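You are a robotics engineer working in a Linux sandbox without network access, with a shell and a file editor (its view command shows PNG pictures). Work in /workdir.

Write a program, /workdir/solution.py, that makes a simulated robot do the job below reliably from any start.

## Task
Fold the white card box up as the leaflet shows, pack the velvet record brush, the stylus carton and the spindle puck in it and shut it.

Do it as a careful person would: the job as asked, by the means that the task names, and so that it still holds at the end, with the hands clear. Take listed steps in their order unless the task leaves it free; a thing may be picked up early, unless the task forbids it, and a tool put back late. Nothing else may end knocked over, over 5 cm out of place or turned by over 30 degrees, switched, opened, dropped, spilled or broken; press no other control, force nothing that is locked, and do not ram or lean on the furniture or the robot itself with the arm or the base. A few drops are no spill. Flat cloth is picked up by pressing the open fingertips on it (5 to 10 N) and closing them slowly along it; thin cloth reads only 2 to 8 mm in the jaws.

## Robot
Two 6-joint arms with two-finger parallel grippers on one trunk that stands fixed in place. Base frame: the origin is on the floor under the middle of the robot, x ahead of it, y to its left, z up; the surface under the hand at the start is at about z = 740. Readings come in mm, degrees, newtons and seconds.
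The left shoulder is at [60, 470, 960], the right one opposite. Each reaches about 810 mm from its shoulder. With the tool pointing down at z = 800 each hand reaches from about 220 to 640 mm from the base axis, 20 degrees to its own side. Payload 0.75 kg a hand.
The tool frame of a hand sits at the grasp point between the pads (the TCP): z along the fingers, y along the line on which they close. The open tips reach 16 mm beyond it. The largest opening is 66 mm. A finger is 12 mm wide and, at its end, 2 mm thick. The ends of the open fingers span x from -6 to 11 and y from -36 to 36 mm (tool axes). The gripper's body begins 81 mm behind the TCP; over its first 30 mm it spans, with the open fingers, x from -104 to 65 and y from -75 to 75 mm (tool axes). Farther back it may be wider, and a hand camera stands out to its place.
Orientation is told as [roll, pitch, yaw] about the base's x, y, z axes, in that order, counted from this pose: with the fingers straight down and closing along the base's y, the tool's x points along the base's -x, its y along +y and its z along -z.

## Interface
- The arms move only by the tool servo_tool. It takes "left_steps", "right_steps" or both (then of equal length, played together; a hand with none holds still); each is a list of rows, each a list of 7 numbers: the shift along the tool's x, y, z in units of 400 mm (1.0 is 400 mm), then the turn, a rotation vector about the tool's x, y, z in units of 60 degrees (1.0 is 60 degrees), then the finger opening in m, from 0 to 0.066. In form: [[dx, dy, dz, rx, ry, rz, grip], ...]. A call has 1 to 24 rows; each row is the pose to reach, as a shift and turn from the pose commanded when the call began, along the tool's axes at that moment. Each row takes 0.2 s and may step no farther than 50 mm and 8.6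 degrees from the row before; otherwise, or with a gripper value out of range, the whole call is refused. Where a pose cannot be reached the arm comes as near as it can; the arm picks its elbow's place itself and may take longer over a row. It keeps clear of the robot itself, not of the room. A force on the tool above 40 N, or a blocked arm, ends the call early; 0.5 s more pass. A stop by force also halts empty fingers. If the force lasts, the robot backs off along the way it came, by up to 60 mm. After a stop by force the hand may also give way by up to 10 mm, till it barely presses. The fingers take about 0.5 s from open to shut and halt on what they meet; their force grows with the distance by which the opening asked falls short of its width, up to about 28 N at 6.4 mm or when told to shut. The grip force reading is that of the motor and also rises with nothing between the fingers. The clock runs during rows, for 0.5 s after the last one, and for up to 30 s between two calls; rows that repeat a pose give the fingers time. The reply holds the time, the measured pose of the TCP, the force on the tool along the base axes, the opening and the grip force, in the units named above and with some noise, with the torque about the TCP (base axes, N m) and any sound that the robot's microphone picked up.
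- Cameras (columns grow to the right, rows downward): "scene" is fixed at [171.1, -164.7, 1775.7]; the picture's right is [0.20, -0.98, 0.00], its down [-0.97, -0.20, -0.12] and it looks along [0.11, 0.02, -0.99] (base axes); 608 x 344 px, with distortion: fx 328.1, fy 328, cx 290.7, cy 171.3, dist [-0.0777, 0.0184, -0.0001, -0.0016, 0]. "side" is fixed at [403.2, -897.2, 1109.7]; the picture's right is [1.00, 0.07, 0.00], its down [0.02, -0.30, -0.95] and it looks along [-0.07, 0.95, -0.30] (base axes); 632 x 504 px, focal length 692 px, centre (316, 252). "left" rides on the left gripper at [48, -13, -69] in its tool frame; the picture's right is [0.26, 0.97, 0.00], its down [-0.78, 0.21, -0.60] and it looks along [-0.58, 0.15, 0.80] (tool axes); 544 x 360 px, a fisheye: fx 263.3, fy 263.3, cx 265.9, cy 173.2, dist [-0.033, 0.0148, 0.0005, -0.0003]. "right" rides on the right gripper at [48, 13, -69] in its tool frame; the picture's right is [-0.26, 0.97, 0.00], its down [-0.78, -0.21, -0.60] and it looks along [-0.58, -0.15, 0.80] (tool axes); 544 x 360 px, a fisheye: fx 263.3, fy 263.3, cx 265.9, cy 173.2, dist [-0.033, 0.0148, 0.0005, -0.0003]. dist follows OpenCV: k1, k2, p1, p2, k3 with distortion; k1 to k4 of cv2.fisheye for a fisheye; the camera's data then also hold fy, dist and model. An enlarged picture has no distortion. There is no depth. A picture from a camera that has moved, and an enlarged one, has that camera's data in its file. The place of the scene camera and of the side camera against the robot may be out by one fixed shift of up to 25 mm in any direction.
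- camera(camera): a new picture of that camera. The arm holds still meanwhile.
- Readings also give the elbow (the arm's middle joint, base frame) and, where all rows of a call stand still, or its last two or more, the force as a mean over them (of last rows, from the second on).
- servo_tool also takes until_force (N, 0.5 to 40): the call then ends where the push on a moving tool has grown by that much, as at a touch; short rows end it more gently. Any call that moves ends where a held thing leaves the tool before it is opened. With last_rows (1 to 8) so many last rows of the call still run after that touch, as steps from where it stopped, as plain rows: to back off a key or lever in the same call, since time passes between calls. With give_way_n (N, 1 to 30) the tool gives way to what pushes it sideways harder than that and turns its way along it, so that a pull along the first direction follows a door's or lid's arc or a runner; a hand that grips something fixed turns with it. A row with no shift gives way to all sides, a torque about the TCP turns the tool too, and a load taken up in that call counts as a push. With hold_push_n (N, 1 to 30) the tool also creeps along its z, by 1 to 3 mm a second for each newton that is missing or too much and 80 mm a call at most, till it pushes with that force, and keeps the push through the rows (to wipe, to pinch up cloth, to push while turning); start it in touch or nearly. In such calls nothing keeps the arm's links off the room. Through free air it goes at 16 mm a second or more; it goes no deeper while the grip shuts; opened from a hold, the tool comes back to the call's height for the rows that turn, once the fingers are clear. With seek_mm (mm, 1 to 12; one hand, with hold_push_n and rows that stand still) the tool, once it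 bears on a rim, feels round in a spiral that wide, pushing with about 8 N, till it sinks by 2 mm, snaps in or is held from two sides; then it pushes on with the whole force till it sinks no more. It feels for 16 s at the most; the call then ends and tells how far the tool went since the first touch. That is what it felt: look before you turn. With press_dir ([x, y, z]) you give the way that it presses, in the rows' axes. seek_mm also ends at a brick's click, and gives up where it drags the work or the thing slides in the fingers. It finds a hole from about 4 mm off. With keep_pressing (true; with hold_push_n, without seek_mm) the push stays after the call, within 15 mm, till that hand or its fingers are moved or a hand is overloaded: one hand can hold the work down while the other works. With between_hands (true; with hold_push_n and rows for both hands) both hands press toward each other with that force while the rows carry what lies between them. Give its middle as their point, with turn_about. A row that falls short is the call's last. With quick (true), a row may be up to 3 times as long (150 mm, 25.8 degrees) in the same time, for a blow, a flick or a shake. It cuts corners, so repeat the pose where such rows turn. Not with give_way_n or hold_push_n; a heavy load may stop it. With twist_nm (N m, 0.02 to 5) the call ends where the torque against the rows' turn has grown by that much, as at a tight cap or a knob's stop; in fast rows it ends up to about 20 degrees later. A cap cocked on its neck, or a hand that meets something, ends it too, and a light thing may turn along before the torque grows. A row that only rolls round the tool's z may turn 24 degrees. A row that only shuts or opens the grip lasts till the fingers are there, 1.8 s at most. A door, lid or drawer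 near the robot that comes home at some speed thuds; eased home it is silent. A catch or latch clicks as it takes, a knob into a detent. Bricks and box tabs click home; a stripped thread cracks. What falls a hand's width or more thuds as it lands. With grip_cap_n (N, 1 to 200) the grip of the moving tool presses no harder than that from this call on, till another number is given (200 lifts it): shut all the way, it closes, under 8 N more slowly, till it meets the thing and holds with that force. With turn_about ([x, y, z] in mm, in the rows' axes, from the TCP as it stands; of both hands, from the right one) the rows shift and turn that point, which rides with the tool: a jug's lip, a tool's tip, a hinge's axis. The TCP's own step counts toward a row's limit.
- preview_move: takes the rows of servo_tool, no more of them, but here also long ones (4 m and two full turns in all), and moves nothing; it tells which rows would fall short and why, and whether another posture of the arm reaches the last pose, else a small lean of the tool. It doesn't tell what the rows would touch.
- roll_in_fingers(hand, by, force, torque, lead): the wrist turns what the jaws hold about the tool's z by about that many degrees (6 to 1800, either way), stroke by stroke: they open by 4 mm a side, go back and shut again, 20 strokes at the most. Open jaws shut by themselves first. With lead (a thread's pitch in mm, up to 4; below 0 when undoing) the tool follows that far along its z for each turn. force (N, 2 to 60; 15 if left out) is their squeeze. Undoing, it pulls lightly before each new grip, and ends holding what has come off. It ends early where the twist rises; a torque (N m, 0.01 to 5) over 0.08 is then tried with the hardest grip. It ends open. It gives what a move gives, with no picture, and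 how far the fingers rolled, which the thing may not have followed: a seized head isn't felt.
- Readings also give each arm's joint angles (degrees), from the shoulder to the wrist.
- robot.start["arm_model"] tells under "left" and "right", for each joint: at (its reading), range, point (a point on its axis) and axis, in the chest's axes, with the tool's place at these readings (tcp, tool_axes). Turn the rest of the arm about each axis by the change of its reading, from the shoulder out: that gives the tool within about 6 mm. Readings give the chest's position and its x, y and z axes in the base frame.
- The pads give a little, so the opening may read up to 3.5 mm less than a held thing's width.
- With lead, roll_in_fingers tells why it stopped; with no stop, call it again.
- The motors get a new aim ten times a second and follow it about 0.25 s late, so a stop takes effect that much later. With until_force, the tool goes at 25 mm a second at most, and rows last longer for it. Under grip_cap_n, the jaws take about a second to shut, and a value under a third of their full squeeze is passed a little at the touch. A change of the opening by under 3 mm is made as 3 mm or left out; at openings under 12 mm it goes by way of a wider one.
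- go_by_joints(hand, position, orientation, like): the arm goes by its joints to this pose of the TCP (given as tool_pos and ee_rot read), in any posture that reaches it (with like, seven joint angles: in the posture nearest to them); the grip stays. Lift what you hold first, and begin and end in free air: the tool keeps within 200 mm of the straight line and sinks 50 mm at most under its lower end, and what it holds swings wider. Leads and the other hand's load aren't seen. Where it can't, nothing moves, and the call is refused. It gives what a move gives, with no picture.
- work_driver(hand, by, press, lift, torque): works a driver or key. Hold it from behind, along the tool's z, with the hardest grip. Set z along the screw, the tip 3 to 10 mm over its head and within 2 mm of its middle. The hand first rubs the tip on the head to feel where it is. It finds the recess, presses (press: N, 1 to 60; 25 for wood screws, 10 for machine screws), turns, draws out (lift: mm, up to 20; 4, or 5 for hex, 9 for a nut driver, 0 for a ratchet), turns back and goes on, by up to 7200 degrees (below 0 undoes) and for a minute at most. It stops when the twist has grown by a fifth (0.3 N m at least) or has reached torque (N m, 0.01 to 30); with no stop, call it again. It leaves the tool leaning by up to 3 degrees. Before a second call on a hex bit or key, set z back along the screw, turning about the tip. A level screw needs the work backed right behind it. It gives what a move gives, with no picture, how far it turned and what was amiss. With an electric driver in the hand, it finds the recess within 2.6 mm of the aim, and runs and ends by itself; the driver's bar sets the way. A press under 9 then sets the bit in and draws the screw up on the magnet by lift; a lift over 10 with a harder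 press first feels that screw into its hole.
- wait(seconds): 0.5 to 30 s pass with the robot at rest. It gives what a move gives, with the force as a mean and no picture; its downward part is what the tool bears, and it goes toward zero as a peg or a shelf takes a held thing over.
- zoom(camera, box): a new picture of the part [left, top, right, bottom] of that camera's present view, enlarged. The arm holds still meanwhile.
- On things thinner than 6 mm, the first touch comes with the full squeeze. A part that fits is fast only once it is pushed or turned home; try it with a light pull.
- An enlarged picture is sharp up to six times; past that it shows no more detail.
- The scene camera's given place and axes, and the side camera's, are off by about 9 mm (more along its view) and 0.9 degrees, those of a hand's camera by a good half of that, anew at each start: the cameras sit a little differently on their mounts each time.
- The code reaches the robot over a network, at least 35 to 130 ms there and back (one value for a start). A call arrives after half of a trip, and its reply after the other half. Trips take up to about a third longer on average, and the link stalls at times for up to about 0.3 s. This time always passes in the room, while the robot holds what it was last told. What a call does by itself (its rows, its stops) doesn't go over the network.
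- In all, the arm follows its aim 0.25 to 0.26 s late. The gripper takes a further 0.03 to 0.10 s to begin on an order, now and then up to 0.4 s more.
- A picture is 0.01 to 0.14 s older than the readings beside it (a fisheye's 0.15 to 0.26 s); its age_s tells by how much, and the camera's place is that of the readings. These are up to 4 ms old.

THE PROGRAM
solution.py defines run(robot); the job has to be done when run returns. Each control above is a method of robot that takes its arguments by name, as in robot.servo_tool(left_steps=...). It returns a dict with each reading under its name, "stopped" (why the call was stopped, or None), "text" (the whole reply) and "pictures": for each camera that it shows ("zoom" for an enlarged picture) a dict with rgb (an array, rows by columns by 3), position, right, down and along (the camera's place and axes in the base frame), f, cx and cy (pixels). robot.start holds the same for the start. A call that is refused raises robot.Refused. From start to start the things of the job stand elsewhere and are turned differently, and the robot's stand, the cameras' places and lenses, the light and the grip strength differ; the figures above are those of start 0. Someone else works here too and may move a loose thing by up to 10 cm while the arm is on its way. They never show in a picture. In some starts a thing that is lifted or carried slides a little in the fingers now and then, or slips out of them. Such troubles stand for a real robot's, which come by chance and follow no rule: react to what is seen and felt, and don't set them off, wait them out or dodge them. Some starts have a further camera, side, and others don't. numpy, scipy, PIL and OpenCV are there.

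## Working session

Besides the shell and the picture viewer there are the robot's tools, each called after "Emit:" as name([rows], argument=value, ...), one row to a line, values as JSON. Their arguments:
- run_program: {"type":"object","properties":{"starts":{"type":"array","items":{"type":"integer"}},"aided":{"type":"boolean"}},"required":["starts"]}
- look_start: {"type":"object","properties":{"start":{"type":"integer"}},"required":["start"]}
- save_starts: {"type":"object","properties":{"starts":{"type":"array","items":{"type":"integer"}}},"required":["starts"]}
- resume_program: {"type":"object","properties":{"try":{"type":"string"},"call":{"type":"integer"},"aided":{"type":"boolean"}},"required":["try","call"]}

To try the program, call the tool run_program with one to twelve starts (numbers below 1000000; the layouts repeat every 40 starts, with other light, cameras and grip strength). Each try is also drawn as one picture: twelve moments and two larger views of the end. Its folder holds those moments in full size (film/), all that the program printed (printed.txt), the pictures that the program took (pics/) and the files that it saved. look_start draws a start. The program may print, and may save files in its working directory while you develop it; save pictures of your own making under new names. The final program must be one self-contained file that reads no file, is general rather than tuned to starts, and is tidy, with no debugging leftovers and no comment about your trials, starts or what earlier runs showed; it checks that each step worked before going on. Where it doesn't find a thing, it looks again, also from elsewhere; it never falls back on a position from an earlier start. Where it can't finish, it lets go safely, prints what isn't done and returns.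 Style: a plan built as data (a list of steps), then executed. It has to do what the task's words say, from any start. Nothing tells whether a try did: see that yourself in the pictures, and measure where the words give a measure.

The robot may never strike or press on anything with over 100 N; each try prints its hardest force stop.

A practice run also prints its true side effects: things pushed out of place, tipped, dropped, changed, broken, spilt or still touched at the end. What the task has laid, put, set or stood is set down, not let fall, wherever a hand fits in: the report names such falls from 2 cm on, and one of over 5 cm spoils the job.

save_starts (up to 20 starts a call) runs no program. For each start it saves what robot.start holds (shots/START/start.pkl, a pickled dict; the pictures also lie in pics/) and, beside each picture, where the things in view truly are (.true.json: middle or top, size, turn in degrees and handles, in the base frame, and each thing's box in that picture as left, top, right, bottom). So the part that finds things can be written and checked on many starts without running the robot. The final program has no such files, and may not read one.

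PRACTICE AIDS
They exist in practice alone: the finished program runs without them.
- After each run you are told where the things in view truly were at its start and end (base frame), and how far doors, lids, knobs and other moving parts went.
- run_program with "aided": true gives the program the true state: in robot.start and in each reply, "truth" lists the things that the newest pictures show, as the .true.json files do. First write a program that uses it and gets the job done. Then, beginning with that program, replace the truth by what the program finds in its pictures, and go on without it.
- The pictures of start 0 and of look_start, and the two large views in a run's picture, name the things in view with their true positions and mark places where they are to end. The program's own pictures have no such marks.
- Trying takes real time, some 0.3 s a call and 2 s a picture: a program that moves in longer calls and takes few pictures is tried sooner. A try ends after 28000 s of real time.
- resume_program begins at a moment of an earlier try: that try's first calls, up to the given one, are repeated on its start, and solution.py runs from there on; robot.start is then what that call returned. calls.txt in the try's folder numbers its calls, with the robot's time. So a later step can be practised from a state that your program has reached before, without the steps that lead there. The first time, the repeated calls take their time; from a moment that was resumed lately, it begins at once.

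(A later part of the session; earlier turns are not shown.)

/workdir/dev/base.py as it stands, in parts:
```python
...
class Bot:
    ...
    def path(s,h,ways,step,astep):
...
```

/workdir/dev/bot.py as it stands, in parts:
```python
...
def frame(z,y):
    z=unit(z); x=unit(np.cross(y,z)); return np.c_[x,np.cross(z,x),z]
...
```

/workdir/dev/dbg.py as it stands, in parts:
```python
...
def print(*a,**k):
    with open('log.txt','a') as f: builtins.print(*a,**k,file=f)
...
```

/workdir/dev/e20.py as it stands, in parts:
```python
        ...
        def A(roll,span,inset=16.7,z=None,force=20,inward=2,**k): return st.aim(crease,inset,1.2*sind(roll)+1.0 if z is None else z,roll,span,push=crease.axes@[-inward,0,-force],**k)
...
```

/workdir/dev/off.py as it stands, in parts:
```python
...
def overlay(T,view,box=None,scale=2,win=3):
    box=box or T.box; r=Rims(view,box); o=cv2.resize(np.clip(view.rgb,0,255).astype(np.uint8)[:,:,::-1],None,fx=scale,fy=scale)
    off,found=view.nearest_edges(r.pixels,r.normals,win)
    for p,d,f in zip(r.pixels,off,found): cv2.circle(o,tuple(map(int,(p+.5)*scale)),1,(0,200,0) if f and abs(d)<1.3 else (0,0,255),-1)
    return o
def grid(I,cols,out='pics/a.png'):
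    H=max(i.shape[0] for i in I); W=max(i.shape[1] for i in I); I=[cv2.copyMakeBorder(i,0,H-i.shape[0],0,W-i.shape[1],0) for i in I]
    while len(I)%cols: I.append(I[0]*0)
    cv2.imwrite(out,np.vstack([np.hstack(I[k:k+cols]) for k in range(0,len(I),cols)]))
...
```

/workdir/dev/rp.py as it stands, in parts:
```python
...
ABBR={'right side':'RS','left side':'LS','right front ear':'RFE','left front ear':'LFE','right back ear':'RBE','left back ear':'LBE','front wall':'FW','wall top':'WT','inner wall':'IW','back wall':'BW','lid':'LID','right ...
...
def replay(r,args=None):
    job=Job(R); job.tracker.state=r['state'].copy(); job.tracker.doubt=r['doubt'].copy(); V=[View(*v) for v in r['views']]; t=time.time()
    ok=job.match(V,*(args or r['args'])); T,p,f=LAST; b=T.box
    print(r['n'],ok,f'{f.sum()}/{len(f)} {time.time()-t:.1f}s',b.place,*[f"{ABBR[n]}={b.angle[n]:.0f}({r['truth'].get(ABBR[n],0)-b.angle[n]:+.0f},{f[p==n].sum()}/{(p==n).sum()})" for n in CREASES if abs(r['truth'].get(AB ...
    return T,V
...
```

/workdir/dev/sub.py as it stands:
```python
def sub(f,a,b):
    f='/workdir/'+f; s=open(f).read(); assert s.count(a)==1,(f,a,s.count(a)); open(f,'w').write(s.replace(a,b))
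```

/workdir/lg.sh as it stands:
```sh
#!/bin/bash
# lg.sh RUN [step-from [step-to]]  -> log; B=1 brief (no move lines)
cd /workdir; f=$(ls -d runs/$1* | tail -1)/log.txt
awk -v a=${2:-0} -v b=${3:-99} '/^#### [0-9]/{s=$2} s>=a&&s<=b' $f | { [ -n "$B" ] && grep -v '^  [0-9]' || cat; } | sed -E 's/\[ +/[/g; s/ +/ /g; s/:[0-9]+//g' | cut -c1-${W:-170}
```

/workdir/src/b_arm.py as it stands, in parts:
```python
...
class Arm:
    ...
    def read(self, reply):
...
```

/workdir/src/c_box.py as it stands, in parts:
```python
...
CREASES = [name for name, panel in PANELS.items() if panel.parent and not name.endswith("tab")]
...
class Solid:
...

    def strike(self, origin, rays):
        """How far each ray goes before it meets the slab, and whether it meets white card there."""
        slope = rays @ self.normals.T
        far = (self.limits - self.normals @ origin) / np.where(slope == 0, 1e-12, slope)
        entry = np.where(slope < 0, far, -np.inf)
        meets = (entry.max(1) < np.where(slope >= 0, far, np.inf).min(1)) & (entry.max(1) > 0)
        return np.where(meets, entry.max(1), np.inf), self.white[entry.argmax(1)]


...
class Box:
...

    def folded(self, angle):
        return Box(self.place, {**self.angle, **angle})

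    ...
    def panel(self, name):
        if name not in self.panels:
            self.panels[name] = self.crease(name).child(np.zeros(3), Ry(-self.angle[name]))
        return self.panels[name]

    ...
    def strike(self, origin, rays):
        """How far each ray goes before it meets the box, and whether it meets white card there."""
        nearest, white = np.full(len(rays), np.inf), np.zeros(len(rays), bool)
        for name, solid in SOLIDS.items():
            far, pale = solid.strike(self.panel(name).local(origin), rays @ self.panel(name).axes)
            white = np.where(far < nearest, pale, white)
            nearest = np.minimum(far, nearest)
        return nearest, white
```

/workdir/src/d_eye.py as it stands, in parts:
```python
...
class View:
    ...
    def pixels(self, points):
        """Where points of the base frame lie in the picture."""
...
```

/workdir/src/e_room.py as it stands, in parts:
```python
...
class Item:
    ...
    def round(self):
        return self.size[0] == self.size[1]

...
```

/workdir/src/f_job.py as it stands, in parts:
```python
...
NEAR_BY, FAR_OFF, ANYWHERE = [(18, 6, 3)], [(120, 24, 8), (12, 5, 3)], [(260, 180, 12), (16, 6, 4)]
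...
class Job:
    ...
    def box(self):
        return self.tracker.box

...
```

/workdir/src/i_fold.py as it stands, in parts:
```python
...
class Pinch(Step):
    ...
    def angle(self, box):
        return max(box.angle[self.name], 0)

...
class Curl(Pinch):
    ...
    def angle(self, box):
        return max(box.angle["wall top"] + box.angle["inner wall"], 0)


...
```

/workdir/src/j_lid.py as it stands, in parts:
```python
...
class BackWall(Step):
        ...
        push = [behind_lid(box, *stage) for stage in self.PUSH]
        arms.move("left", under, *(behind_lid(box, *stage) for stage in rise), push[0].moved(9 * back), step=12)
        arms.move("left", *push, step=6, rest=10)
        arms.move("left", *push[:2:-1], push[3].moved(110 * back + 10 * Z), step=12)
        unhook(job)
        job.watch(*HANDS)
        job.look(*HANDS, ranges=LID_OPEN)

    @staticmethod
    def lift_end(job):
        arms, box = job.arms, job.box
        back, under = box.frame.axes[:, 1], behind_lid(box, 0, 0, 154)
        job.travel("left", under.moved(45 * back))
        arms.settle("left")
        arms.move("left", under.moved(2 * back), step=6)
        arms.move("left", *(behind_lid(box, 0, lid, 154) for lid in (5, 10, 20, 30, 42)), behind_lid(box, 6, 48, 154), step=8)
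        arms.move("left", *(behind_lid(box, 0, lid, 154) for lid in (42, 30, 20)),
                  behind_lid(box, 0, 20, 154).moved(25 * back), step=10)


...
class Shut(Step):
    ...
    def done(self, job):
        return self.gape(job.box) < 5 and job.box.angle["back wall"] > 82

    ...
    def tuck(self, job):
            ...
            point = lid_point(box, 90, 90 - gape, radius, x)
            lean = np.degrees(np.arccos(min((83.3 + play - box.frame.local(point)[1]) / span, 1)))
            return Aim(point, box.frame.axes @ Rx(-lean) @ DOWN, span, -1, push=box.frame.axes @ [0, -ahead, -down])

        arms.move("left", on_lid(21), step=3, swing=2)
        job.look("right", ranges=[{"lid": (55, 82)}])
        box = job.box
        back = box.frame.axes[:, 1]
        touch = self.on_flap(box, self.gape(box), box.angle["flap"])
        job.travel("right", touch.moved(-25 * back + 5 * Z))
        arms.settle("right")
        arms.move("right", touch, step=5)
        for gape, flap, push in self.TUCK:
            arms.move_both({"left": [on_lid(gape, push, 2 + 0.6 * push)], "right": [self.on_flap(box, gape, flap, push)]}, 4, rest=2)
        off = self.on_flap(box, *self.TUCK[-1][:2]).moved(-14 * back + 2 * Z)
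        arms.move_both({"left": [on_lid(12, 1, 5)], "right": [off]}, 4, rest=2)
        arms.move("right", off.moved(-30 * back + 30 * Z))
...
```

```bash
cd /workdir && W=200 ./lg.sh 069_start5 19 19 | head -28; W=200 ./lg.sh 069_start5 3 3 | sed -n 18,30p; cat src/e_room.py
```

```text
#### 19 shut the lid call 654 t=1449.2
 656 travel<watch r [-11.1 -269.6 150.1] e [0.1 0.5 0.1] F [11 6 -1] o65.8/0.0 
* 658 look<do l+r ok 257/296 at [422.5 -29.4 0.2] d[2.5 2.6 0.2] WT=80(+3~0.2) IW=100(-3~0.2)
 660 travel<hover r [1.1 -79.4 119.4] e [1.1 1.2 -0.6] F [-5 -5 2] o65.8/0.2 
* 662 look<approach r+l ok 226/308 at [423.1 -29.3 0.2] d[3.1 2.7 0.2] WT=80(+3~0.2) IW=100(-3~0.2) FL=60(-3~1.3)
 663 travel<press r [0. -74.9 62.1] e [0. 1.1 -0.2] F [-1 -1 4] o14.0/0.0 
 664 press<hold_down r [-0.5 -74.4 56.6] e [-0.5 1.6 0.3] F [-2 -1 14] o16.0/4.6 
* 665 look<bring_over l ok 115/149 at [421.9 -28.7 -0.1] d[0.9 3.3 -0.1] WT=80(+3~0.2) IW=100(-3~0.2) FL=59(-2~1.7)
 666 travel<bring_over l [0.4 242.1 75. ] e [0.4 1.2 -0.4] F [2 -1 4] o59.5/0.0 
 667 bring_over<do l [0.1 131.2 64.7] e [0.1 0.3 -0.8] F [-5 5 4] o59.5/0.1 FW=90.5 BW=42.7
 668 bring_over<do l [0.6 45.8 82. ] e [0.6 1.5 -1.3] F [-8 8 5] o59.5/0.2 IW=95.2 WT=84.0 BW=90.5 LID=53.5
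 669 let_go<unhook r [1.5 -131.1 76.5] e [0.4 -1.1 -0. ] F [8 4 -8] o14.0/0.1 FW=89.5 LID=54.5
 670 bring_over<do l [0.9 40.5 78.3] e [0.9 -0.3 0.6] F [-6 6 4] o59.5/0.0 box=(421,-34,741,0,0) LID=59.6
 671 travel<watch r [-12.4 -269.4 149.4] e [-0.8 0.6 -0.6] F [-1 0 -7] o66.0/0.0 brush=(417,-19,753,-180,0) carton=(389,-67,752,-90,0) puck=(449,-71,751,-168,0)
* 672 look<bring_over r ok 127/149 at [423.7 -30.9 0. ] d[2.7 3.1 0. ] WT=80(+4~0.2) IW=100(-4~0.2) LID=61(-1~2.0) FL=59(-2~1.5)
 673 tuck<do l [-0.4 40.3 72.2] e [0.3 1.2 -0.8] F [-9 8 4] o54.0/0.8 LID=67.6
* 674 look<tuck r FAIL 62/131 at [423.7 -30.9 0. ] d[2.7 3.1 0. ] WT=80(+4~0.2) IW=100(-4~0.2) LID=61(+7~2.0)
While trying to shut the lid: the box is not seen where it should be
 675 withdraw<recover l [0.9 84.8 99.1] e [1.3 0.2 -0.9] F [0 1 -6] o65.8/0.2 box=(422,-55,741,-1,0) brush=(418,-37,753,-180,0) carton=(390,-86,752,-90,0) puck=(449,-90,752,-168,0) BW=71.5 LID=49.0
 676 travel<watch l [-15.3 312.9 246. ] e [-1.6 2. 1. ] F [6 -4 -1] o65.8/0.1 LID=36.8
 677 travel<watch r [-12.2 -267.6 153.8] e [1.6 1.5 3.8] F [5 3 -2] o66.0/0.0 
* 679 look<look_again l+r ok 299/320 at [424.2 -51.2 -0. ] d[2.2 3.8 1. ] RBE=95(-2~2.6) WT=80(+4~0.2) IW=100(-4~0.2) BW=48(+23~1.1) LID=38(-1~1.3)
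* 681 look<do l+r ok 300/322 at [424.3 -51.2 -0.1] d[2.3 3.8 0.9] RBE=95(-3~2.7) WT=80(+4~0.2) IW=100(-4~0.2) BW=48(+23~1.0)
 683 travel<hover r [0.7 -81.1 119.1] e [0.7 -0.4 -0.9] F [1 0 3] o66.0/0.1 
* 685 look<approach r+l ok 272/317 at [424.6 -51.2 -0. ] d[2.6 3.8 1. ] WT=80(+4~0.2) IW=100(-4~0.2) BW=48(+24~0.9)
 686 travel<press r [1.1 -76.5 62.3] e [1.1 -0.5 0. ] F [0 0 4] o13.7/0.1 BW=48.8
 687 press<hold_down r [0.8 -76.6 56.3] e [0.8 -0.6 0. ] F [5 1 13] o15.3/4.3 
* 688 look<bring_over l ok 162/162 at [423.7 -50.8 -0.3] d[1.7 3.2 0.7] WT=80(+4~0.2) IW=100(-4~0.2)
+ 66 sight<set_down r puck (array([436.5, -346. , 0. ]), np.float64(0.0), array([4.5, 4. , 77. ]))
 67 travel<hover r [186.2 -69.4 77.3] e [-1.1 0.1 1.2] F [-4 -9 4] o65.8/0.1 
+ 68 sight<drag r brush (array([607.8, -30.3, -55.5]), np.float64(0.0), array([4.8, 5.7, 0.5]))
 69 travel<press r [226.8 -25.4 27.6] e [2. 0.1 1.6] F [-8 -17 6] o0.0/18.4 
 70 press<drag r [227. -26.3 20.9] e [2.2 -0.8 0.9] F [5 9 9] o0.0/18.2 
 71 drag<park r [242.7 -82.9 20.6] e [-1. 1. -0.4] F [4 16 6] o0.0/18.1 brush=(597,-95,750,124,0)
 72 let_go<drag r [240.1 -83.3 45.5] e [-3.7 0.6 -0.5] F [9 14 -6] o0.0/18.0 
 73 travel<hover r [203.2 -126. 76.4] e [-0.9 1. 0.2] F [6 12 -6] o66.0/0.1 
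+ 74 sight<drag r brush (array([668.5, -66.1, -90. ]), np.float64(0.0), array([71.5, 28.9, -34. ]))
While trying to make room for folding: the velvet record brush is out of reach
 75 withdraw<recover r [203.7 -126.3 101. ] e [-0.5 0.6 1. ] F [0 -1 -6] o66.0/0.0 
 76 travel<watch l [-110.3 289.9 244.1] e [0.1 0.3 -0.9] F [-10 0 -2] o66.0/0.1 
 77 travel<watch r [96.7 -249.7 151.6] e [0.5 2.6 1.6] F [1 2 -5] o66.0/0.0 

# ---------------------------------------------------------------- the table and the things on it

class Chart:
    """A view redrawn from above for one level: rows run along x, columns along y."""

    def __init__(self, view, low, high, level, cell):
        self.low, self.cell = np.array(low, float), cell
        x, y = np.mgrid[low[0]:high[0]:cell, low[1]:high[1]:cell]
        self.points = np.dstack([x, y, np.full_like(x, TABLE + level, float)])
        pixels = view.pixels(self.points)
        self.rgb = sample(view.rgb, pixels, 0.0)
        self.pale = sample(view.pale, pixels, 0.0)
        self.seen = np.isfinite(sample(view.pale, pixels))

    def disc(self, size):
        return disc(int(size / self.cell) | 1)

    def value(self, image, points, outside):
        return sample(image, ((points[..., :2] - self.low) / self.cell)[..., ::-1], outside)


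def gold_lettering(chart):
    red, green, blue = cv2.split(chart.rgb)
    ground = cv2.morphologyEx(chart.rgb, cv2.MORPH_OPEN, chart.disc(15))
    return (green > ground[..., 1] + 28) & (ground[..., 0] > 1.2 * ground[..., 2]) & (green > 1.08 * blue)


def green_card(chart):
    red, green, blue = cv2.split(chart.rgb)
    return (green > 1.1 * red + 4) & (green > 1.1 * blue + 4)


def red_plastic(chart):
    red, green, blue = cv2.split(chart.rgb)
    return (red - 2 * green + blue > 0.28 * red + 10) & (red > 1.25 * blue)


@dataclass(eq=False)
class Item:
    """A thing to be packed. It is known by a coloured mark of some length and width at some height."""
    name: str
    size: tuple
    mark: callable
    mark_size: tuple
    squeeze: float
    berth: tuple                    # its place (x, y, yaw) in the box
    place: np.ndarray = None        # its place on the table
    level: float = 0.0              # of what it stands on

    @property
    def round(self):
        return self.size[0] == self.size[1]

    @property
    def top(self):
        return np.r_[self.place[:2], TABLE + self.level + self.size[2]]

    def outline(self, place=None, room=(0, 0)):
        """Points round its foot, with some room added along and across it."""
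        half = np.array(self.size[:2]) / 2 + room
        ring = unit(np.c_[cosd(np.arange(0, 360, 15)), sind(np.arange(0, 360, 15))])
        ring = ring if self.round and max(room) <= 0 else ring / abs(ring).max(1, keepdims=True)
        return on_table(*(self.place if place is None else place))(np.c_[ring * half, np.zeros(len(ring))])

    def gap(self, another, place=None):
        """How far it lies, or would lie at some place, from another item."""
        points = on_table(*another.place).local(self.outline(place))[:, :2]
        return (abs(points) - np.array(another.size[:2]) / 2).max(1).min()

    def find(self, view, room, middle, reach, lift=0.0):
        """Its place (x, y, yaw) as the view shows it on the table within a reach of some middle, or None."""
        length, width, height = self.mark_size
        chart = Chart(view, np.subtract(middle[:2], reach), np.add(middle[:2], reach), height + lift, 1.0)
        chart.rgb = blurred(chart.rgb, 0.8)
        mask = self.mark(chart) & (room.edge_gap(chart.points) > -15) & (room.leaflet_gap(chart.points) > 0)
        mask = cv2.morphologyEx(mask.astype(np.uint8), cv2.MORPH_CLOSE, chart.disc(7))
        best, least = None, 1.0
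        for contour in cv2.findContours(mask, cv2.RETR_EXTERNAL, cv2.CHAIN_APPROX_NONE)[0]:
            spot, sides, angle = cv2.minAreaRect(contour[..., ::-1])
            misfit = np.hypot((max(sides) - length) / 17, (min(sides) - width) / 15)
            filled = cv2.contourArea(cv2.convexHull(contour)) / (sides[0] * sides[1] + 1)
            place = np.r_[chart.low + spot, 0 if self.round else wrap(angle + 90 * (sides[1] > sides[0]), 180)]
            if misfit < least and filled > 0.6 and view.past_fingers(self.outline(place, (-4, -4)) + Z * (height + lift)):
                best, least = place, misfit
        return best


def make_items():
    return [Item("velvet record brush", (90, 30, 20), gold_lettering, (62, 8, 20), 10, (0, 20, 0)),
            Item("stylus carton", (52, 38, 18), green_card, (54, 40, 9), 6, (-30, -36, 90)),
            Item("spindle puck", (38, 38, 17), red_plastic, (40, 39, 9), 10, (30, -36, 90))]


class Room:
    """The table's near and right edges and the leaflet that stands on it, as a view from above shows them."""

    LEAFLET_LEAN = 0.5              # how far the leaflet falls back for each mm of height

    def __init__(self, view, box):
        chart = self.chart = Chart(view, (150, -600), (900, 650), 0, 3.0)
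        x, y = chart.points[:, 0, 0], chart.points[0, :, 1]
        rays = unit(chart.points - view.frame.origin).reshape(-1, 3)
        blank = np.isfinite(box.strike(view.frame.origin, rays)[0]).reshape(chart.seen.shape)
        free = cv2.erode((chart.seen & ~blank).astype(np.uint8), chart.disc(22)) > 0
        tone = blurred(np.log(chart.rgb + 10), 1.0)

        def edge(axis, along, start, band):
            """The first long straight line across the table from a start on down an axis."""
            change = np.ma.array(abs(np.gradient(tone, axis=axis)).max(2), mask=~(free & band))
            lines = np.ma.median(change, axis=1 - axis).filled(0) > 0.022
            return along[lines & (along < start)].max(initial=along[0])

        self.right = edge(1, y, min(box.place[1] - 250, -150), (abs(x - 470) < 130)[:, None])
        self.near = edge(0, x, 400, ((y > self.right + 20) & (y < 400))[None, :])
        table = np.median(chart.pale[(abs(x - 470) < 130)[:, None] & (y > self.right) & (y < 0) & free])
        paper = (chart.pale > (table + 0.75) / 2) & free & (x > 440)[:, None] & (y > self.right + 30)
        paper = cv2.morphologyEx(paper.astype(np.uint8), cv2.MORPH_CLOSE, chart.disc(15))
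        paper = cv2.morphologyEx(paper, cv2.MORPH_OPEN, chart.disc(45))
        for contour in cv2.findContours(paper, cv2.RETR_EXTERNAL, cv2.CHAIN_APPROX_SIMPLE)[0]:
            ahead = contour[:, 0, 1] < contour[:, 0, 1].min() + 170 / chart.cell
            cv2.fillConvexPoly(paper, cv2.convexHull(contour[ahead]), 1)
        paper = np.maximum.accumulate(paper, axis=0)
        outside, inside = (cv2.distanceTransform(mask, cv2.DIST_L2, 5) for mask in (1 - paper, paper))
        self.gap = np.minimum(outside - inside, 300) * chart.cell

    def leaflet_gap(self, points):
        """How far points lie from the leaflet."""
        return self.chart.value(self.gap, points - (points[..., 2:] - TABLE) * self.LEAFLET_LEAN * X, 300.0)

    def edge_gap(self, points):
        """How far points lie inside the table's edges."""
        return np.minimum(points[..., 0] - self.near, points[..., 1] - self.right)
```

```bash
cd /workdir && cat dev/rp.py; cat src/d_eye.py | sed -n 1,257p
```

```text
# replay recorded looks: python3 dev/rp.py RUN n1,n2 -> overlays
exec(open('dev/off.py').read())
class R: start=pickle.load(open('shots/8/start.pkl','rb'))
ABBR={'right side':'RS','left side':'LS','right front ear':'RFE','left front ear':'LFE','right back ear':'RBE','left back ear':'LBE','front wall':'FW','wall top':'WT','inner wall':'IW','back wall':'BW','lid':'LID','right wing':'RW','left wing':'LW','flap':'FL'}
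_fit=Tracker.fit
def fit(s,*a):
    global LAST; LAST=(s,*_fit(s,*a)); return LAST[1:]
Tracker.fit=fit
def replay(r,args=None):
    job=Job(R); job.tracker.state=r['state'].copy(); job.tracker.doubt=r['doubt'].copy(); V=[View(*v) for v in r['views']]; t=time.time()
    ok=job.match(V,*(args or r['args'])); T,p,f=LAST; b=T.box
    print(r['n'],ok,f'{f.sum()}/{len(f)} {time.time()-t:.1f}s',b.place,*[f"{ABBR[n]}={b.angle[n]:.0f}({r['truth'].get(ABBR[n],0)-b.angle[n]:+.0f},{f[p==n].sum()}/{(p==n).sum()})" for n in CREASES if abs(r['truth'].get(ABBR[n],0)-b.angle[n])>2 or f[p==n].sum()<.6*(p==n).sum()-2])
    return T,V
if __name__=='__main__' and len(sys.argv)>2:
    rec=pickle.load(open(sorted(glob.glob('runs/'+sys.argv[1]+'*/rec.pkl'))[-1],'rb')); I=[]
    for r in rec:
        if sys.argv[2]=='all' or str(r['n']) in sys.argv[2].split(','):
            T,V=replay(r); I+=[overlay(T,v,scale=1) for v in V]
    grid(I[:12],min(len(I),3 if len(I)!=4 else 2))

# ---------------------------------------------------------------- pictures

def sample(image, pixels, outside=np.nan):
    """Values of an image at an array of pixel positions."""
    flat = np.asarray(pixels, np.float32).reshape(-1, 2)
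    rows = np.resize(flat, (len(flat) // 1024 + 1, 1024, 2))
    values = cv2.remap(image, rows, None, cv2.INTER_LINEAR, borderValue=(outside,) * 4)
    return values.reshape(-1, *image.shape[2:])[:len(flat)].reshape(*pixels.shape[:-1], *image.shape[2:])


def blurred(image, sigma):
    return cv2.GaussianBlur(image, (0, 0), sigma)


def disc(size):
    return cv2.getStructuringElement(cv2.MORPH_ELLIPSE, (size, size))


class View:
    """A picture with its camera; q are the joint readings of the arm that carries the camera, if one does."""

    def __init__(self, camera, picture, q=None):
        self.camera, self.lens, self.q = camera, picture, q
        axes = np.array([picture[key] for key in ("right", "down", "along")], float).T
        self.told = Frame(np.array(picture["position"], float), Rotation.from_matrix(axes).as_matrix())
        self.frame = self.told
        self.rgb = picture["rgb"].astype(np.float32)
        pale = blurred(np.maximum(1.5 * self.rgb[..., 2] - 0.5 * self.rgb[..., 0], 0), 0.6)
        white = np.percentile(pale, 98)
        self.pale = pale / white
        dark = (blurred(self.rgb.max(2), 1) < 0.27 * white).astype(np.uint8)
        self.hidden = cv2.dilate(cv2.morphologyEx(dark, cv2.MORPH_OPEN, disc(9)), disc(7)).astype(np.float32)
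        self.slopes = {}

    def pixels(self, points):
        """Where points of the base frame lie in the picture."""
        lens, local = self.lens, self.frame.local(points)
        across, depth = local[..., :2], local[..., 2:]
        radius = np.linalg.norm(across, axis=-1, keepdims=True) + 1e-9
        off_axis = np.arctan2(radius, depth)
        if lens.get("model") == "fisheye":
            flat = across / radius * off_axis * np.polyval([*lens["dist"][::-1], 1], off_axis ** 2)
        else:
            flat = across / np.maximum(depth, 1)
            if lens.get("model"):
                k1, k2, p1, p2, k3 = lens["dist"]
                r2 = (flat ** 2).sum(-1, keepdims=True)
                flat = flat * (np.polyval([k3, k2, k1, 1], r2) + 2 * flat @ [[p2], [p1]]) + r2 * [p2, p1]
        pixels = flat * [lens["f"], lens.get("fy", lens["f"])] + [lens["cx"], lens["cy"]]
        return np.where(off_axis < 1.15, pixels, -1e3)

    def shows(self, pixels):
        """Whether the picture shows anything but the black gripper at these pixels."""
        return sample(self.hidden, pixels, 1.0) < 0.1

    def sees(self, points):
        """Whether points are hidden neither by the gripper nor by the robot's plate."""
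        rise = self.frame.origin - points
        passes = [points[..., 0] + rise[..., 0] * np.clip((z - points[..., 2]) / rise[..., 2], 0, 1)
                  for z in (PLATE_BOTTOM, PLATE_TOP)]
        return self.shows(self.pixels(points)) & (np.minimum(*passes) > PLATE_FRONT + 6)

    def past_fingers(self, points):
        """Whether the lines of sight to all these points pass the open fingers of the camera's own hand."""
        if self.q is None:
            return True
        tool, rays = forward(self.camera, self.q), unit(points - self.frame.origin) @ self.frame.axes @ self.told.axes.T
        sight = self.told.origin + np.vstack([rays * far for far in range(45, 110, 6)])
        return Aim(tool(TIP), tool.axes, WIDE).gap(sight) > 0

    def agreement(self, pixels, normals, sigma):
        """How well the picture darkens along the normals at these pixels, from -1 to 1."""
        if sigma not in self.slopes:
            smooth = blurred(np.sqrt(self.pale), sigma)
            slope = -np.dstack(np.gradient(smooth)[::-1]) * sigma
            slope /= np.linalg.norm(slope, axis=2, keepdims=True) + 0.04
            self.slopes[sigma] = (slope * (blurred(self.hidden, sigma / 2) < 0.3)[..., None]).astype(np.float32)
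        along = (sample(self.slopes[sigma], pixels, 0.0) * normals).sum(-1)
        return along * abs(along)

    def nearest_edges(self, pixels, normals, window):
        """How far along each normal the nearest clear step from white to dark lies, and whether one does."""
        steps = np.arange(-window - 2, window + 2.1, 0.5)
        line = pixels[:, None] + normals[:, None] * steps[:, None]
        aside = normals[:, None, ::-1] * [1.7, -1.7]
        profile = sum(sample(self.pale, line + aside * k) for k in (-1, 0, 1)) / 3
        drop = np.nan_to_num(profile[:, :-4] - profile[:, 4:])
        steps, rows = steps[2:-2], np.arange(len(pixels))
        best = (drop * np.exp(-0.4 * (steps / window) ** 2))[:, 1:-1].argmax(1) + 1
        for _ in range(2):
            best = np.clip(best + np.argmax([drop[rows, best + k] for k in (-1, 0, 1)], 0) - 1, 1, len(steps) - 2)
        before, peak, after = (drop[rows, best + k] for k in (-1, 0, 1))
        offset = steps[best] + 0.25 * np.clip((before - after) / np.minimum(before - 2 * peak + after, -1e-4), -1, 1)
        found = (peak >= np.maximum(before, after)) & (peak > 0.03 + 0.12 * np.nan_to_num(profile[rows, best]))
        return offset, found & self.shows(pixels + normals * offset[:, None])


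class Rims:
    """Points on the rims of some panels that a view should show as steps from white to dark."""

    def __init__(self, view, box, names=PANELS):
        panel = np.concatenate([[name] * len(SOLIDS[name].rims) for name in names])
        points = np.vstack([box.panel(name)(SOLIDS[name].rims[:, :3]) for name in names])
        along = np.vstack([SOLIDS[name].rims[:, 3:6] @ box.panel(name).axes.T for name in names])
        doubt = np.concatenate([SOLIDS[name].rims[:, 6] for name in names])
        eye = view.frame.origin
        rays, far = unit(points - eye), np.linalg.norm(points - eye, axis=1)
        aside = unit(np.cross(rays, along))
        keep = np.flatnonzero(view.sees(points) & (abs((rays * along).sum(1)) < 0.95))
        fan = rays[keep] + aside[keep] * np.array([0, -2.2, -0.9, 0.9, 2.2])[:, None, None] / view.lens["f"]
        meets, white = (a.reshape(5, -1) for a in box.strike(eye, fan.reshape(-1, 3)))
        way = 1.0 * (white[1] & white[2] & ~white[3]) - (white[4] & white[3] & ~white[2])
        clear = (way != 0) & (meets[0] > far[keep] - 2)
        keep, way = keep[clear], way[clear]
        self.panel, self.points, self.doubt = panel[keep], points[keep], doubt[keep]
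        self.pixels = view.pixels(self.points)
        normals = unit(view.pixels(self.points + along[keep]) - self.pixels)[:, ::-1] * [1, -1]
        darker = view.pixels(self.points + aside[keep] * way[:, None]) - self.pixels
        self.normals = normals * np.sign((normals * darker).sum(1, keepdims=True))


def screws(axes, points):
    """Motions, as (shift of the origin, turn), of turns by one degree about axes through points."""
    axes = np.radians(np.atleast_2d(axes))
    return np.c_[np.cross(points, axes), axes]


def slides(axes):
    return np.c_[axes, np.zeros_like(axes)]


class Tracker:
    """One Kalman filter for the errors of the joints and cameras, the place of the box and its folds."""

    SLOT = {"left": np.arange(12), "right": np.arange(12, 24), "scene": np.arange(24, 30),
            "place": np.arange(30, 33), **{name: np.array([33 + i]) for i, name in enumerate(CREASES)}}
    JITTER = np.array([0.4, 0.4, 0.4, 0.12, 0.12, 0.12])    # what the calibration leaves in each picture

    def __init__(self):
        arm = [1.2, 1.2, 1.5, 2.2, 2.2, 2.2, 3, 3, 3, 0.45, 0.45, 0.45]
        self.state = np.zeros(33 + len(CREASES))
        self.doubt = np.diag(np.r_[arm, arm, [16] * 3, [0.8] * 3, 300, 300, 90, [0.2] * len(CREASES)] ** 2)

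    @property
    def box(self):
        return Box(self.state[self.SLOT["place"]], {name: self.state[self.SLOT[name][0]] for name in CREASES})

    def offsets(self, hand):
        return self.state[self.SLOT[hand][:6]]

    def spread(self, name):
        return np.sqrt(self.doubt.diagonal()[self.SLOT[name]])

    def expect(self, name, value, spread):
        """Forget what was known of the place or of a crease, and expect this instead."""
        slot = self.SLOT[name]
        self.state[slot] = value
        self.doubt[slot, :] = self.doubt[:, slot] = 0
        self.doubt[slot, slot] = np.square(spread)

    def loosen(self, name, spread):
        self.doubt[self.SLOT[name], self.SLOT[name]] += np.square(spread)

    def touch(self, hand, q, offset, height):
        """Learn from a point of the tool that bears on a surface of known height."""
        position, axes, pivots, pivot_axes = chain(hand, q + self.offsets(hand))
        point, slope = position + axes @ offset, np.zeros(len(self.state))
        slope[self.SLOT[hand][:6]] = np.radians(np.cross(pivot_axes, point - pivots))[:, 2]
        gain = self.doubt @ slope / (slope @ self.doubt @ slope + 0.7 ** 2)
        self.state += gain * (height - point[2])
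        self.doubt -= np.outer(gain, slope @ self.doubt)

    def aim_view(self, view, jitter=0.0):
        """Give the view its corrected camera. Returns how each of its errors would move that camera."""
        errors = self.state[self.SLOT[view.camera]]
        camera, axes, joints = view.told, np.eye(3), np.zeros((0, 6))
        if view.camera in HANDS:
            read = forward(view.camera, view.q)
            position, axes, pivots, pivot_axes = chain(view.camera, view.q + errors[:6])
            camera = Frame(position, axes).child(read.local(camera.origin), read.axes.T @ camera.axes)
            joints = screws(pivot_axes, pivots)
        mount = errors[-6:] + jitter
        view.frame = Frame(camera.origin + axes @ mount[:3], turn(axes @ mount[3:]) @ camera.axes)
        return np.vstack([joints, slides(axes.T), screws(axes.T, view.frame.origin)])

    def hunt(self, views, reach, swing, step, names=PANELS):
        """Look for the box within a reach and a swing of its place, and expect it where it fits best."""
        box = self.box
        shifts = np.arange(-(reach // step), reach // step + 1) * step
        shifts = np.array(list(product(shifts, shifts, [0])), float)
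        yaws = np.arange(-(swing // (step / 3)), swing // (step / 3) + 1) * step / 3
        score = np.zeros((len(yaws), len(shifts)))
        for view in views:
            self.aim_view(view)
            for i, yaw in enumerate(yaws):
                rims = Rims(view, box.moved(box.place + [0, 0, yaw]), names)
                if len(rims.points):
                    scale = view.lens["f"] / np.median(np.linalg.norm(rims.points - view.frame.origin, axis=1))
                    few = slice(None, None, 2)
                    score[i] += view.agreement(view.pixels(rims.points[few] + shifts[:, None]), rims.normals[few],
                                               round(max(0.55 * step * scale, 1.2), 1)).sum(1)
        i, j = np.unravel_index(score.argmax(), score.shape)
        self.expect("place", box.place + [*shifts[j, :2], yaws[i]], [step + 2, step + 2, step / 3 + 1])

    def scan(self, views, ranges):
        """Try the angles of some creases together over their ranges, and expect those that fit best."""
        box, names = self.box, carried_by(*ranges)
        for view in views:
            self.aim_view(view)

        def score(angles):
            rims = [Rims(view, box.folded(dict(zip(ranges, angles))), names) for view in views]
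            return sum((view.agreement(rim.pixels, rim.normals, 1.5) - 0.12).sum() for view, rim in zip(views, rims))

        step = 2.0 if len(ranges) == 1 else 3.0
        best = max(product(*(np.arange(low, high + 1, step) for low, high in ranges.values())), key=score)
        for name, angle in zip(ranges, best):
            self.expect(name, angle, 4.0)

    def fit(self, views, windows=(7, 4, 3, 3)):
        """Fit the model to the edges in the views. Returns the rim points in view and which of them fit."""
        n, count = len(self.state), len(views)
        prior = np.r_[self.state, np.zeros(6 * count)]
        known = block_diag(np.linalg.inv(self.doubt), np.diag(np.tile(self.JITTER ** -2, count)))
        state = prior.copy()
        for window in windows:
            box, parts = self.box, []
            for k, view in enumerate(views):
                own = n + 6 * k + np.arange(6)
                motions = self.aim_view(view, state[own])
                rims = Rims(view, box)
                offset, found = view.nearest_edges(rims.pixels, rims.normals, window)
                pull = np.stack([((view.pixels(rims.points + axis) - rims.pixels) * rims.normals).sum(1)
                                 for axis in np.eye(3)], 1)
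                wrench = np.c_[pull, np.cross(rims.points, pull)]
                slope = np.zeros((len(offset), len(state)))
                slope[:, self.SLOT[view.camera]] = -wrench @ motions.T
                slope[:, own] = -wrench @ motions[-6:].T
                slope[:, self.SLOT["place"]] = wrench @ np.vstack([slides([X, Y]), screws(Z, box.frame.origin)]).T
                for name in CREASES:
                    crease, moves = box.crease(name), np.isin(rims.panel, carried_by(name))
                    slope[:, self.SLOT[name]] = wrench @ screws(-crease.axes[:, 1], crease.origin).T * moves[:, None]
                noise = np.hypot(0.4, rims.doubt * np.linalg.norm(pull, axis=1))
                parts.append((slope, offset, noise, found, rims.panel))
            slope, offset, noise, found, panel = map(np.concatenate, zip(*parts))
            change, scale = np.zeros(len(state)), np.maximum(1.5 * noise, window / 3.5)
            for k in range(5):
                misfit = offset - slope @ change
                weight = found / (1 + (misfit / scale / (1 if k else 3)) ** 2) ** 2 / (1.6 * scale) ** 2
                total = known + slope.T @ (slope * weight[:, None])
                change = np.linalg.solve(total, slope.T @ (weight * offset) - known @ (state - prior))
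            state += change
            self.state = state[:n].copy()
        self.doubt = np.linalg.inv(total)[:n, :n]
        return panel, found & (abs(misfit) < 2.5 * noise)
```

```bash
cd /workdir && cat dev/off.py; python3 dev/rp.py 069_start5 672,674,697
```

```text
# offline helpers
import glob,pickle,json,time,sys
for f in sorted(glob.glob('src/*.py')): exec(open(f).read())
np.set_printoptions(precision=2,suppress=True,linewidth=200)
def overlay(T,view,box=None,scale=2,win=3):
    box=box or T.box; r=Rims(view,box); o=cv2.resize(np.clip(view.rgb,0,255).astype(np.uint8)[:,:,::-1],None,fx=scale,fy=scale)
    off,found=view.nearest_edges(r.pixels,r.normals,win)
    for p,d,f in zip(r.pixels,off,found): cv2.circle(o,tuple(map(int,(p+.5)*scale)),1,(0,200,0) if f and abs(d)<1.3 else (0,0,255),-1)
    return o
def grid(I,cols,out='pics/a.png'):
    H=max(i.shape[0] for i in I); W=max(i.shape[1] for i in I); I=[cv2.copyMakeBorder(i,0,H-i.shape[0],0,W-i.shape[1],0) for i in I]
    while len(I)%cols: I.append(I[0]*0)
    cv2.imwrite(out,np.vstack([np.hstack(I[k:k+cols]) for k in range(0,len(I),cols)]))
def qof(r,h): return Arm(h,r).q
def loadpic(f):
    d=json.load(open(f+'.json')); d=d.get('camera',d) if isinstance(d.get('camera'),dict) else d
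    d['rgb']=cv2.imread(f+'.png')[:,:,::-1].copy(); return d
def q_from_cam(h,pic):
    s=1 if h=='left' else -1
    M=Rotation.from_matrix(np.array([[s*.256,-.7756,-.577],[.9667,s*.2054,s*.153],[0,-.5968,.8024]])).as_matrix()
    R=np.array([pic[k] for k in('right','down','along')]).T@M.T; R=Rotation.from_matrix(R).as_matrix()
    return inverse(h,np.array(pic['position'])-R@[47.8,-s*12.8,-69.2],R)
672 True 126/147 0.6s [423.78 -30.93   0.07] WT=80(+4,0/0) IW=100(-4,0/0) LW=91(-1,0/8)
674 False 63/131 1.6s [421.03  71.37   0.27] RS=90(+0,0/4) LS=89(+1,0/4) WT=80(+4,0/0) IW=100(-4,0/0) LID=71(-3,0/30) RW=90(+0,0/8) LW=91(-1,0/8)
697 True 104/142 0.6s [425.51 -53.2   -0.32] LS=90(+0,1/8) WT=80(+4,0/0) IW=100(-4,0/0) LID=63(+5,44/65) LW=92(-2,6/8) FL=68(-11,5/10)
```

View /workdir/pics/a.png

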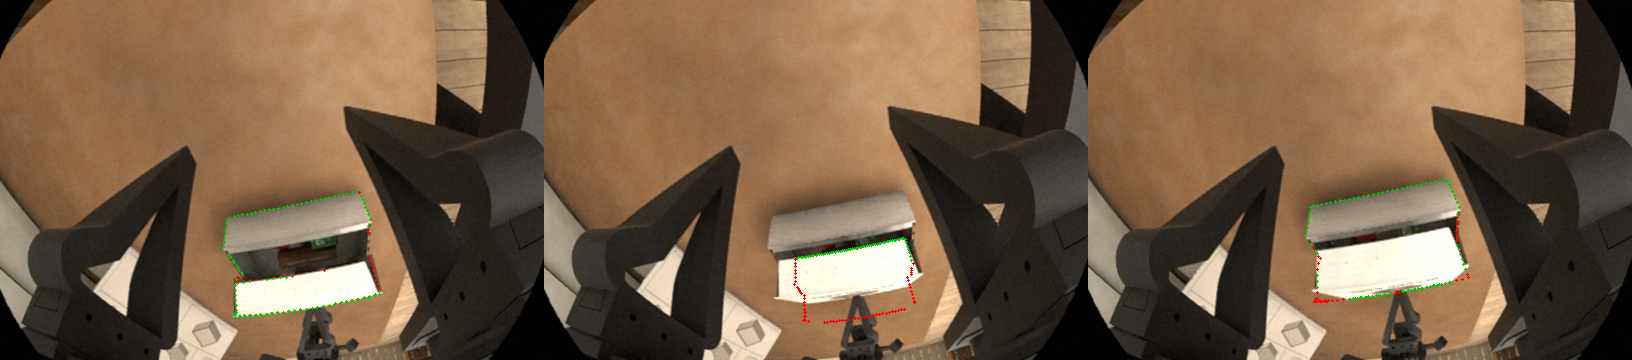

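```bash
cd /workdir && cat > dev/t13.py <<'EOF'
import sys; A=sys.argv[1:]; sys.argv=sys.argv[:1]
exec(open('dev/rp.py').read())
rec=pickle.load(open(sorted(glob.glob('runs/'+A[0]+'*/rec.pkl'))[-1],'rb')); I=[]
for r in rec:
    if str(r['n']) in A[1].split(','):
        T,V=replay(r,(r['args'][0],[NEAR_BY]))
        tb=T.box.folded({n:r['truth'][ABBR[n]] for n in CREASES if ABBR[n] in r['truth']})
        for b in (T.box,tb):
            o=overlay(T,V[0],b,scale=3); p=V[0].pixels(T.box.frame(0,-60,70)[None])[0]*3; x,y=int(p[0]),int(p[1])
            I.append(o[max(y-220,0):y+220,max(x-280,0):x+280])
grid([I[k] for k in list(range(0,len(I),2))+list(range(1,len(I),2))],len(I)//2)
EOF
python3 dev/t13.py 069_start5 672,674,697
```

```text
672 True 126/147 0.6s [423.78 -30.93   0.07] WT=80(+4,0/0) IW=100(-4,0/0) LW=91(-1,0/8)
674 False 98/171 0.6s [424.16 -30.95  -0.01] LS=90(+0,1/7) WT=80(+4,0/0) IW=100(-4,0/0) LID=65(+3,17/29) LW=92(-2,5/8) FL=58(-1,24/73)
697 True 104/142 0.6s [425.51 -53.2   -0.32] LS=90(+0,1/8) WT=80(+4,0/0) IW=100(-4,0/0) LID=63(+5,44/65) LW=92(-2,6/8) FL=68(-11,5/10)
```

View /workdir/pics/a.png

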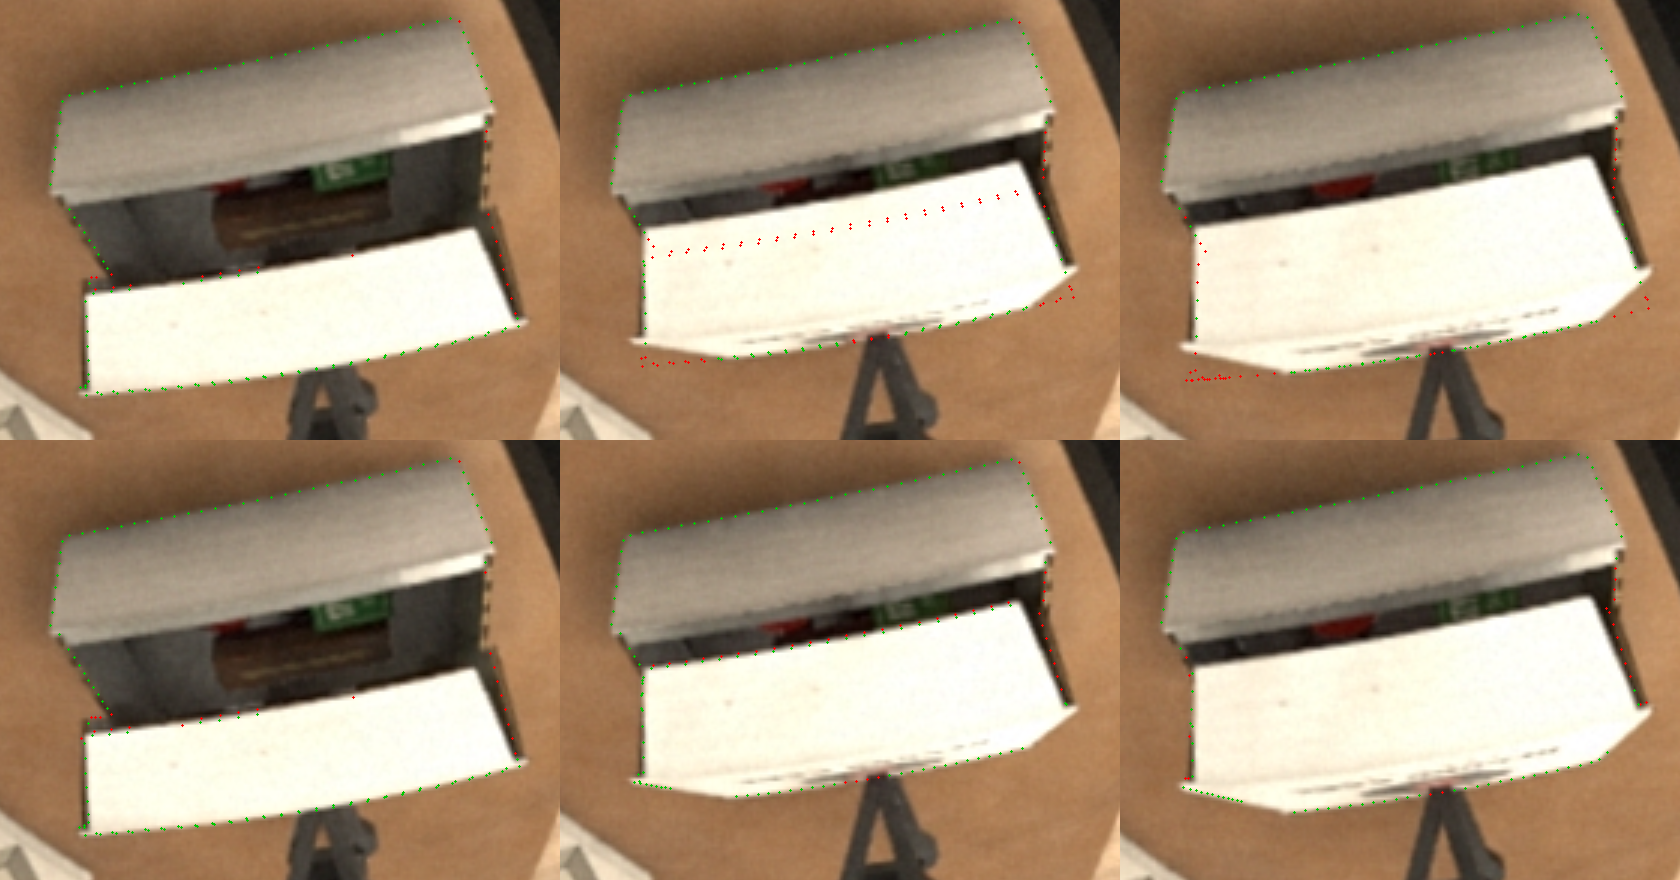

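```bash
cd /workdir && cat > dev/t14.py <<'EOF'
import sys; A=sys.argv[1:]; sys.argv=sys.argv[:1]
exec(open('dev/rp.py').read())
for f in sorted(glob.glob('runs/0[6-9]*/rec.pkl')):
    rec=pickle.load(open(f,'rb'))
    for r in rec:
        t=r['truth']
        if t.get('BW',0)+t.get('LID',0)>125 and r['views'][0][0]!='scene':
            print(f[5:15],'+'.join(v[0][0] for v in r['views']),round(t['BW']),round(t['LID']),end=' ')
            try: replay(r)
            except Exception as e: print('ERR',e)
EOF
python3 dev/t14.py | sed -E 's/ (WT|IW|RBE|LBE|RS|LS|RW|LW)=[^ ]*//g' > /tmp/before.txt
python3 - <<'EOF'
import sys; sys.path.insert(0,'dev')
from sub import sub
f='src/c_box.py'
sub(f,'''    def strike(self, origin, rays):
        """How far each ray goes before it meets the slab, and whether it meets white card there."""''','''    def strike(self, origin, rays, shaded):
        """How far each ray goes before it meets the slab, and whether it meets white card there; shaded: on its inside."""''')
sub(f,'''        return np.where(meets, entry.max(1), np.inf), self.white[entry.argmax(1)]''','''        face = entry.argmax(1)
        return np.where(meets, entry.max(1), np.inf), self.white[face] & ((face > 0) | (not shaded))''')
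sub(f,'''rays @ self.panel(name).axes)
''','''rays @ self.panel(name).axes, self.gape < 38)
''')
sub(f,'''    def folded(self, angle):''','''    @property
    def gape(self):
        """How far the lid stands open."""
        return 180 - self.angle["back wall"] - self.angle["lid"]

    def folded(self, angle):''')
f='src/j_lid.py'
s=open(f).read()
s=s.replace('''    @staticmethod
    def gape(box):
        return 180 - box.angle["back wall"] - box.angle["lid"]

''','').replace('self.gape(job.box)','job.box.gape').replace('self.gape(box)','box.gape')
open(f,'w').write(s)
EOF
python3 dev/t14.py | sed -E 's/ (WT|IW|RBE|LBE|RS|LS|RW|LW)=[^ ]*//g' > /tmp/after.txt; paste -d'\n' /tmp/before.txt /tmp/after.txt | cut -c1-150
```

```text
061_start8 r 90 57 655 True 124/159 0.5s [405.66 -10.74   0.52] FL=58(-2,39/51)
061_start8 r 90 57 655 True 145/154 0.5s [405.33 -11.2    0.44]
061_start8 r 90 68 657 True 93/99 0.5s [406.89 -12.3    0.05] FL=58(-2,6/6)
061_start8 r 90 68 657 True 189/190 0.5s [406.19 -12.61   0.34] FL=58(-2,56/56)
061_start8 l+r 88 95 676 True 442/451 2.7s [405.43 -12.51   0.23] LID=93(+2,126/126) FL=59(+27,21/21)
061_start8 l+r 88 95 676 True 433/444 2.7s [405.43 -12.56   0.23] LID=92(+2,126/126) FL=59(+26,21/21)
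062_start1 r 82 56 642 True 184/226 0.6s [410.76 -25.97  -5.43] BW=85(-3,0/0) LID=53(+3,26/30)
062_start1 r 82 56 642 True 184/226 0.6s [410.76 -25.97  -5.43] BW=85(-3,0/0) LID=53(+3,26/30)
062_start1 r 85 70 644 True 120/146 0.5s [412.22 -33.87  -5.81]
062_start1 r 85 70 644 True 162/162 0.5s [412.54 -34.25  -5.8 ]
062_start1 l+r 88 91 665 True 442/443 2.5s [411.39 -33.8   -6.37] FL=55(+34,26/26)
062_start1 l+r 88 91 665 True 453/455 2.5s [411.4  -33.8   -6.37] FL=55(+34,27/27)
062_start1 l+r 88 92 673 True 427/447 2.6s [411.18 -33.79  -6.56] BW=90(-2,49/51) LID=88(+4,153/153) FL=55(+31,25/26)
062_start1 l+r 88 92 673 True 431/448 2.5s [411.21 -33.82  -6.52] BW=90(-3,48/49) LID=88(+4,155/155) FL=55(+31,25/27)
062_start6 r 90 62 585 True 138/171 0.6s [416.46 -36.     0.24]
062_start6 r 90 62 585 True 156/160 0.6s [416.29 -36.09   0.16]
062_start6 r 90 69 587 True 106/123 0.6s [417.13 -35.85  -0.02]
062_start6 r 90 69 587 True 150/153 0.5s [416.48 -36.48   0.04]
062_start6 l+r 88 93 605 True 420/436 2.5s [416.87 -33.53  -0.26] BW=91(-4,49/51) LID=87(+6,151/152) FL=55(+32,25/27)
062_start6 l+r 88 93 605 True 415/435 2.5s [416.89 -33.7   -0.24] BW=90(-3,47/47) LID=88(+5,152/154) FL=55(+32,25/27)
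062_start6 l+r 88 93 614 True 433/442 2.5s [416.91 -33.39  -0.19] BW=94(-7,41/48) LID=84(+9,152/152) FL=55(+31,46/46)
062_start6 l+r 88 93 614 True 427/430 2.5s [416.94 -33.82  -0.23] BW=93(-5,49/49) LID=86(+7,151/151) FL=55(+31,25/25)
063_start4 r 90 58 559 True 137/157 0.5s [410.67  -6.5    0.36]
063_start4 r 90 58 559 True 147/148 0.5s [410.56  -6.71   0.06]
063_start4 r 91 68 561 True 111/129 0.5s [409.73  -7.2   -0.06]
063_start4 r 91 68 561 True 123/130 0.5s [409.24  -7.92  -0.12]
063_start4 l+r 87 89 579 True 416/424 2.5s [409.8   -8.37  -0.17] BW=85(+3,48/49) LID=91(-2,149/149) FL=57(+33,29/29)
063_start4 l+r 87 89 579 True 418/420 2.5s [409.79  -8.35  -0.15] BW=85(+3,46/47) LID=91(-3,153/153) FL=57(+33,29/29)
063_start4 l+r 87 92 587 True 423/430 2.5s [409.93  -8.17  -0.14] BW=91(-4,45/51) LID=87(+5,152/152) FL=57(+30,25/25)
063_start4 l+r 87 92 587 True 425/430 2.5s [409.94  -8.15  -0.15] BW=92(-4,43/47) LID=87(+6,152/152) FL=57(+30,25/25)
068_start7 r 90 58 638 True 138/176 0.5s [411.24 -10.77  -1.52] BW=88(+2,0/0) LID=61(-3,29/29)
068_start7 r 90 58 638 True 158/159 0.6s [411.65 -11.2   -1.55]
068_start7 r 91 65 641 True 130/156 0.5s [412.89 -12.94  -1.56]
068_start7 r 91 65 641 True 147/148 0.5s [412.39 -13.57  -1.55]
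068_start7 l+r 87 87 665 True 410/418 2.4s [412.88 -14.05  -1.68] FL=58(+33,30/31)
068_start7 l+r 87 87 665 True 413/417 2.5s [412.85 -14.02  -1.67] FL=58(+33,30/31)
068_start7 l+r 88 92 674 True 425/437 2.4s [412.38 -13.5   -1.82] BW=90(-3,48/51) LID=88(+4,153/154) FL=58(+29,25/27)
068_start7 l+r 88 92 674 True 426/436 2.5s [412.33 -13.49  -1.87] BW=90(-3,46/47) LID=88(+4,154/155) FL=58(+29,25/27)
069_start5 r 90 60 672 True 126/147 0.5s [423.78 -30.93   0.07]
069_start5 r 90 60 672 True 145/146 0.6s [423.18 -31.22   0.33] FL=59(-2,46/46)
069_start5 r 90 68 674 False 63/131 1.5s [421.03  71.37   0.27] LID=71(-3,0/30)
069_start5 r 90 68 674 True 170/174 0.6s [423.59 -31.3    0.05]
069_start5 r 90 60 695 True 116/129 0.6s [424.59 -53.22  -0.1 ] FL=69(-12,31/34)
069_start5 r 90 60 695 True 154/169 0.6s [424.48 -53.42  -0.24] FL=68(-11,38/52)
069_start5 r 90 68 697 True 104/142 0.5s [425.51 -53.2   -0.32] LID=63(+5,44/65) FL=68(-11,5/10)
069_start5 r 90 68 697 True 199/201 0.6s [424.97 -53.28  -0.31] FL=67(-11,56/56)
069_start5 l+r 88 91 717 True 435/438 2.4s [424.4  -54.4   -0.34] FL=68(+20,26/26)
069_start5 l+r 88 91 717 True 437/440 2.5s [424.41 -54.42  -0.33] FL=68(+20,26/27)
```

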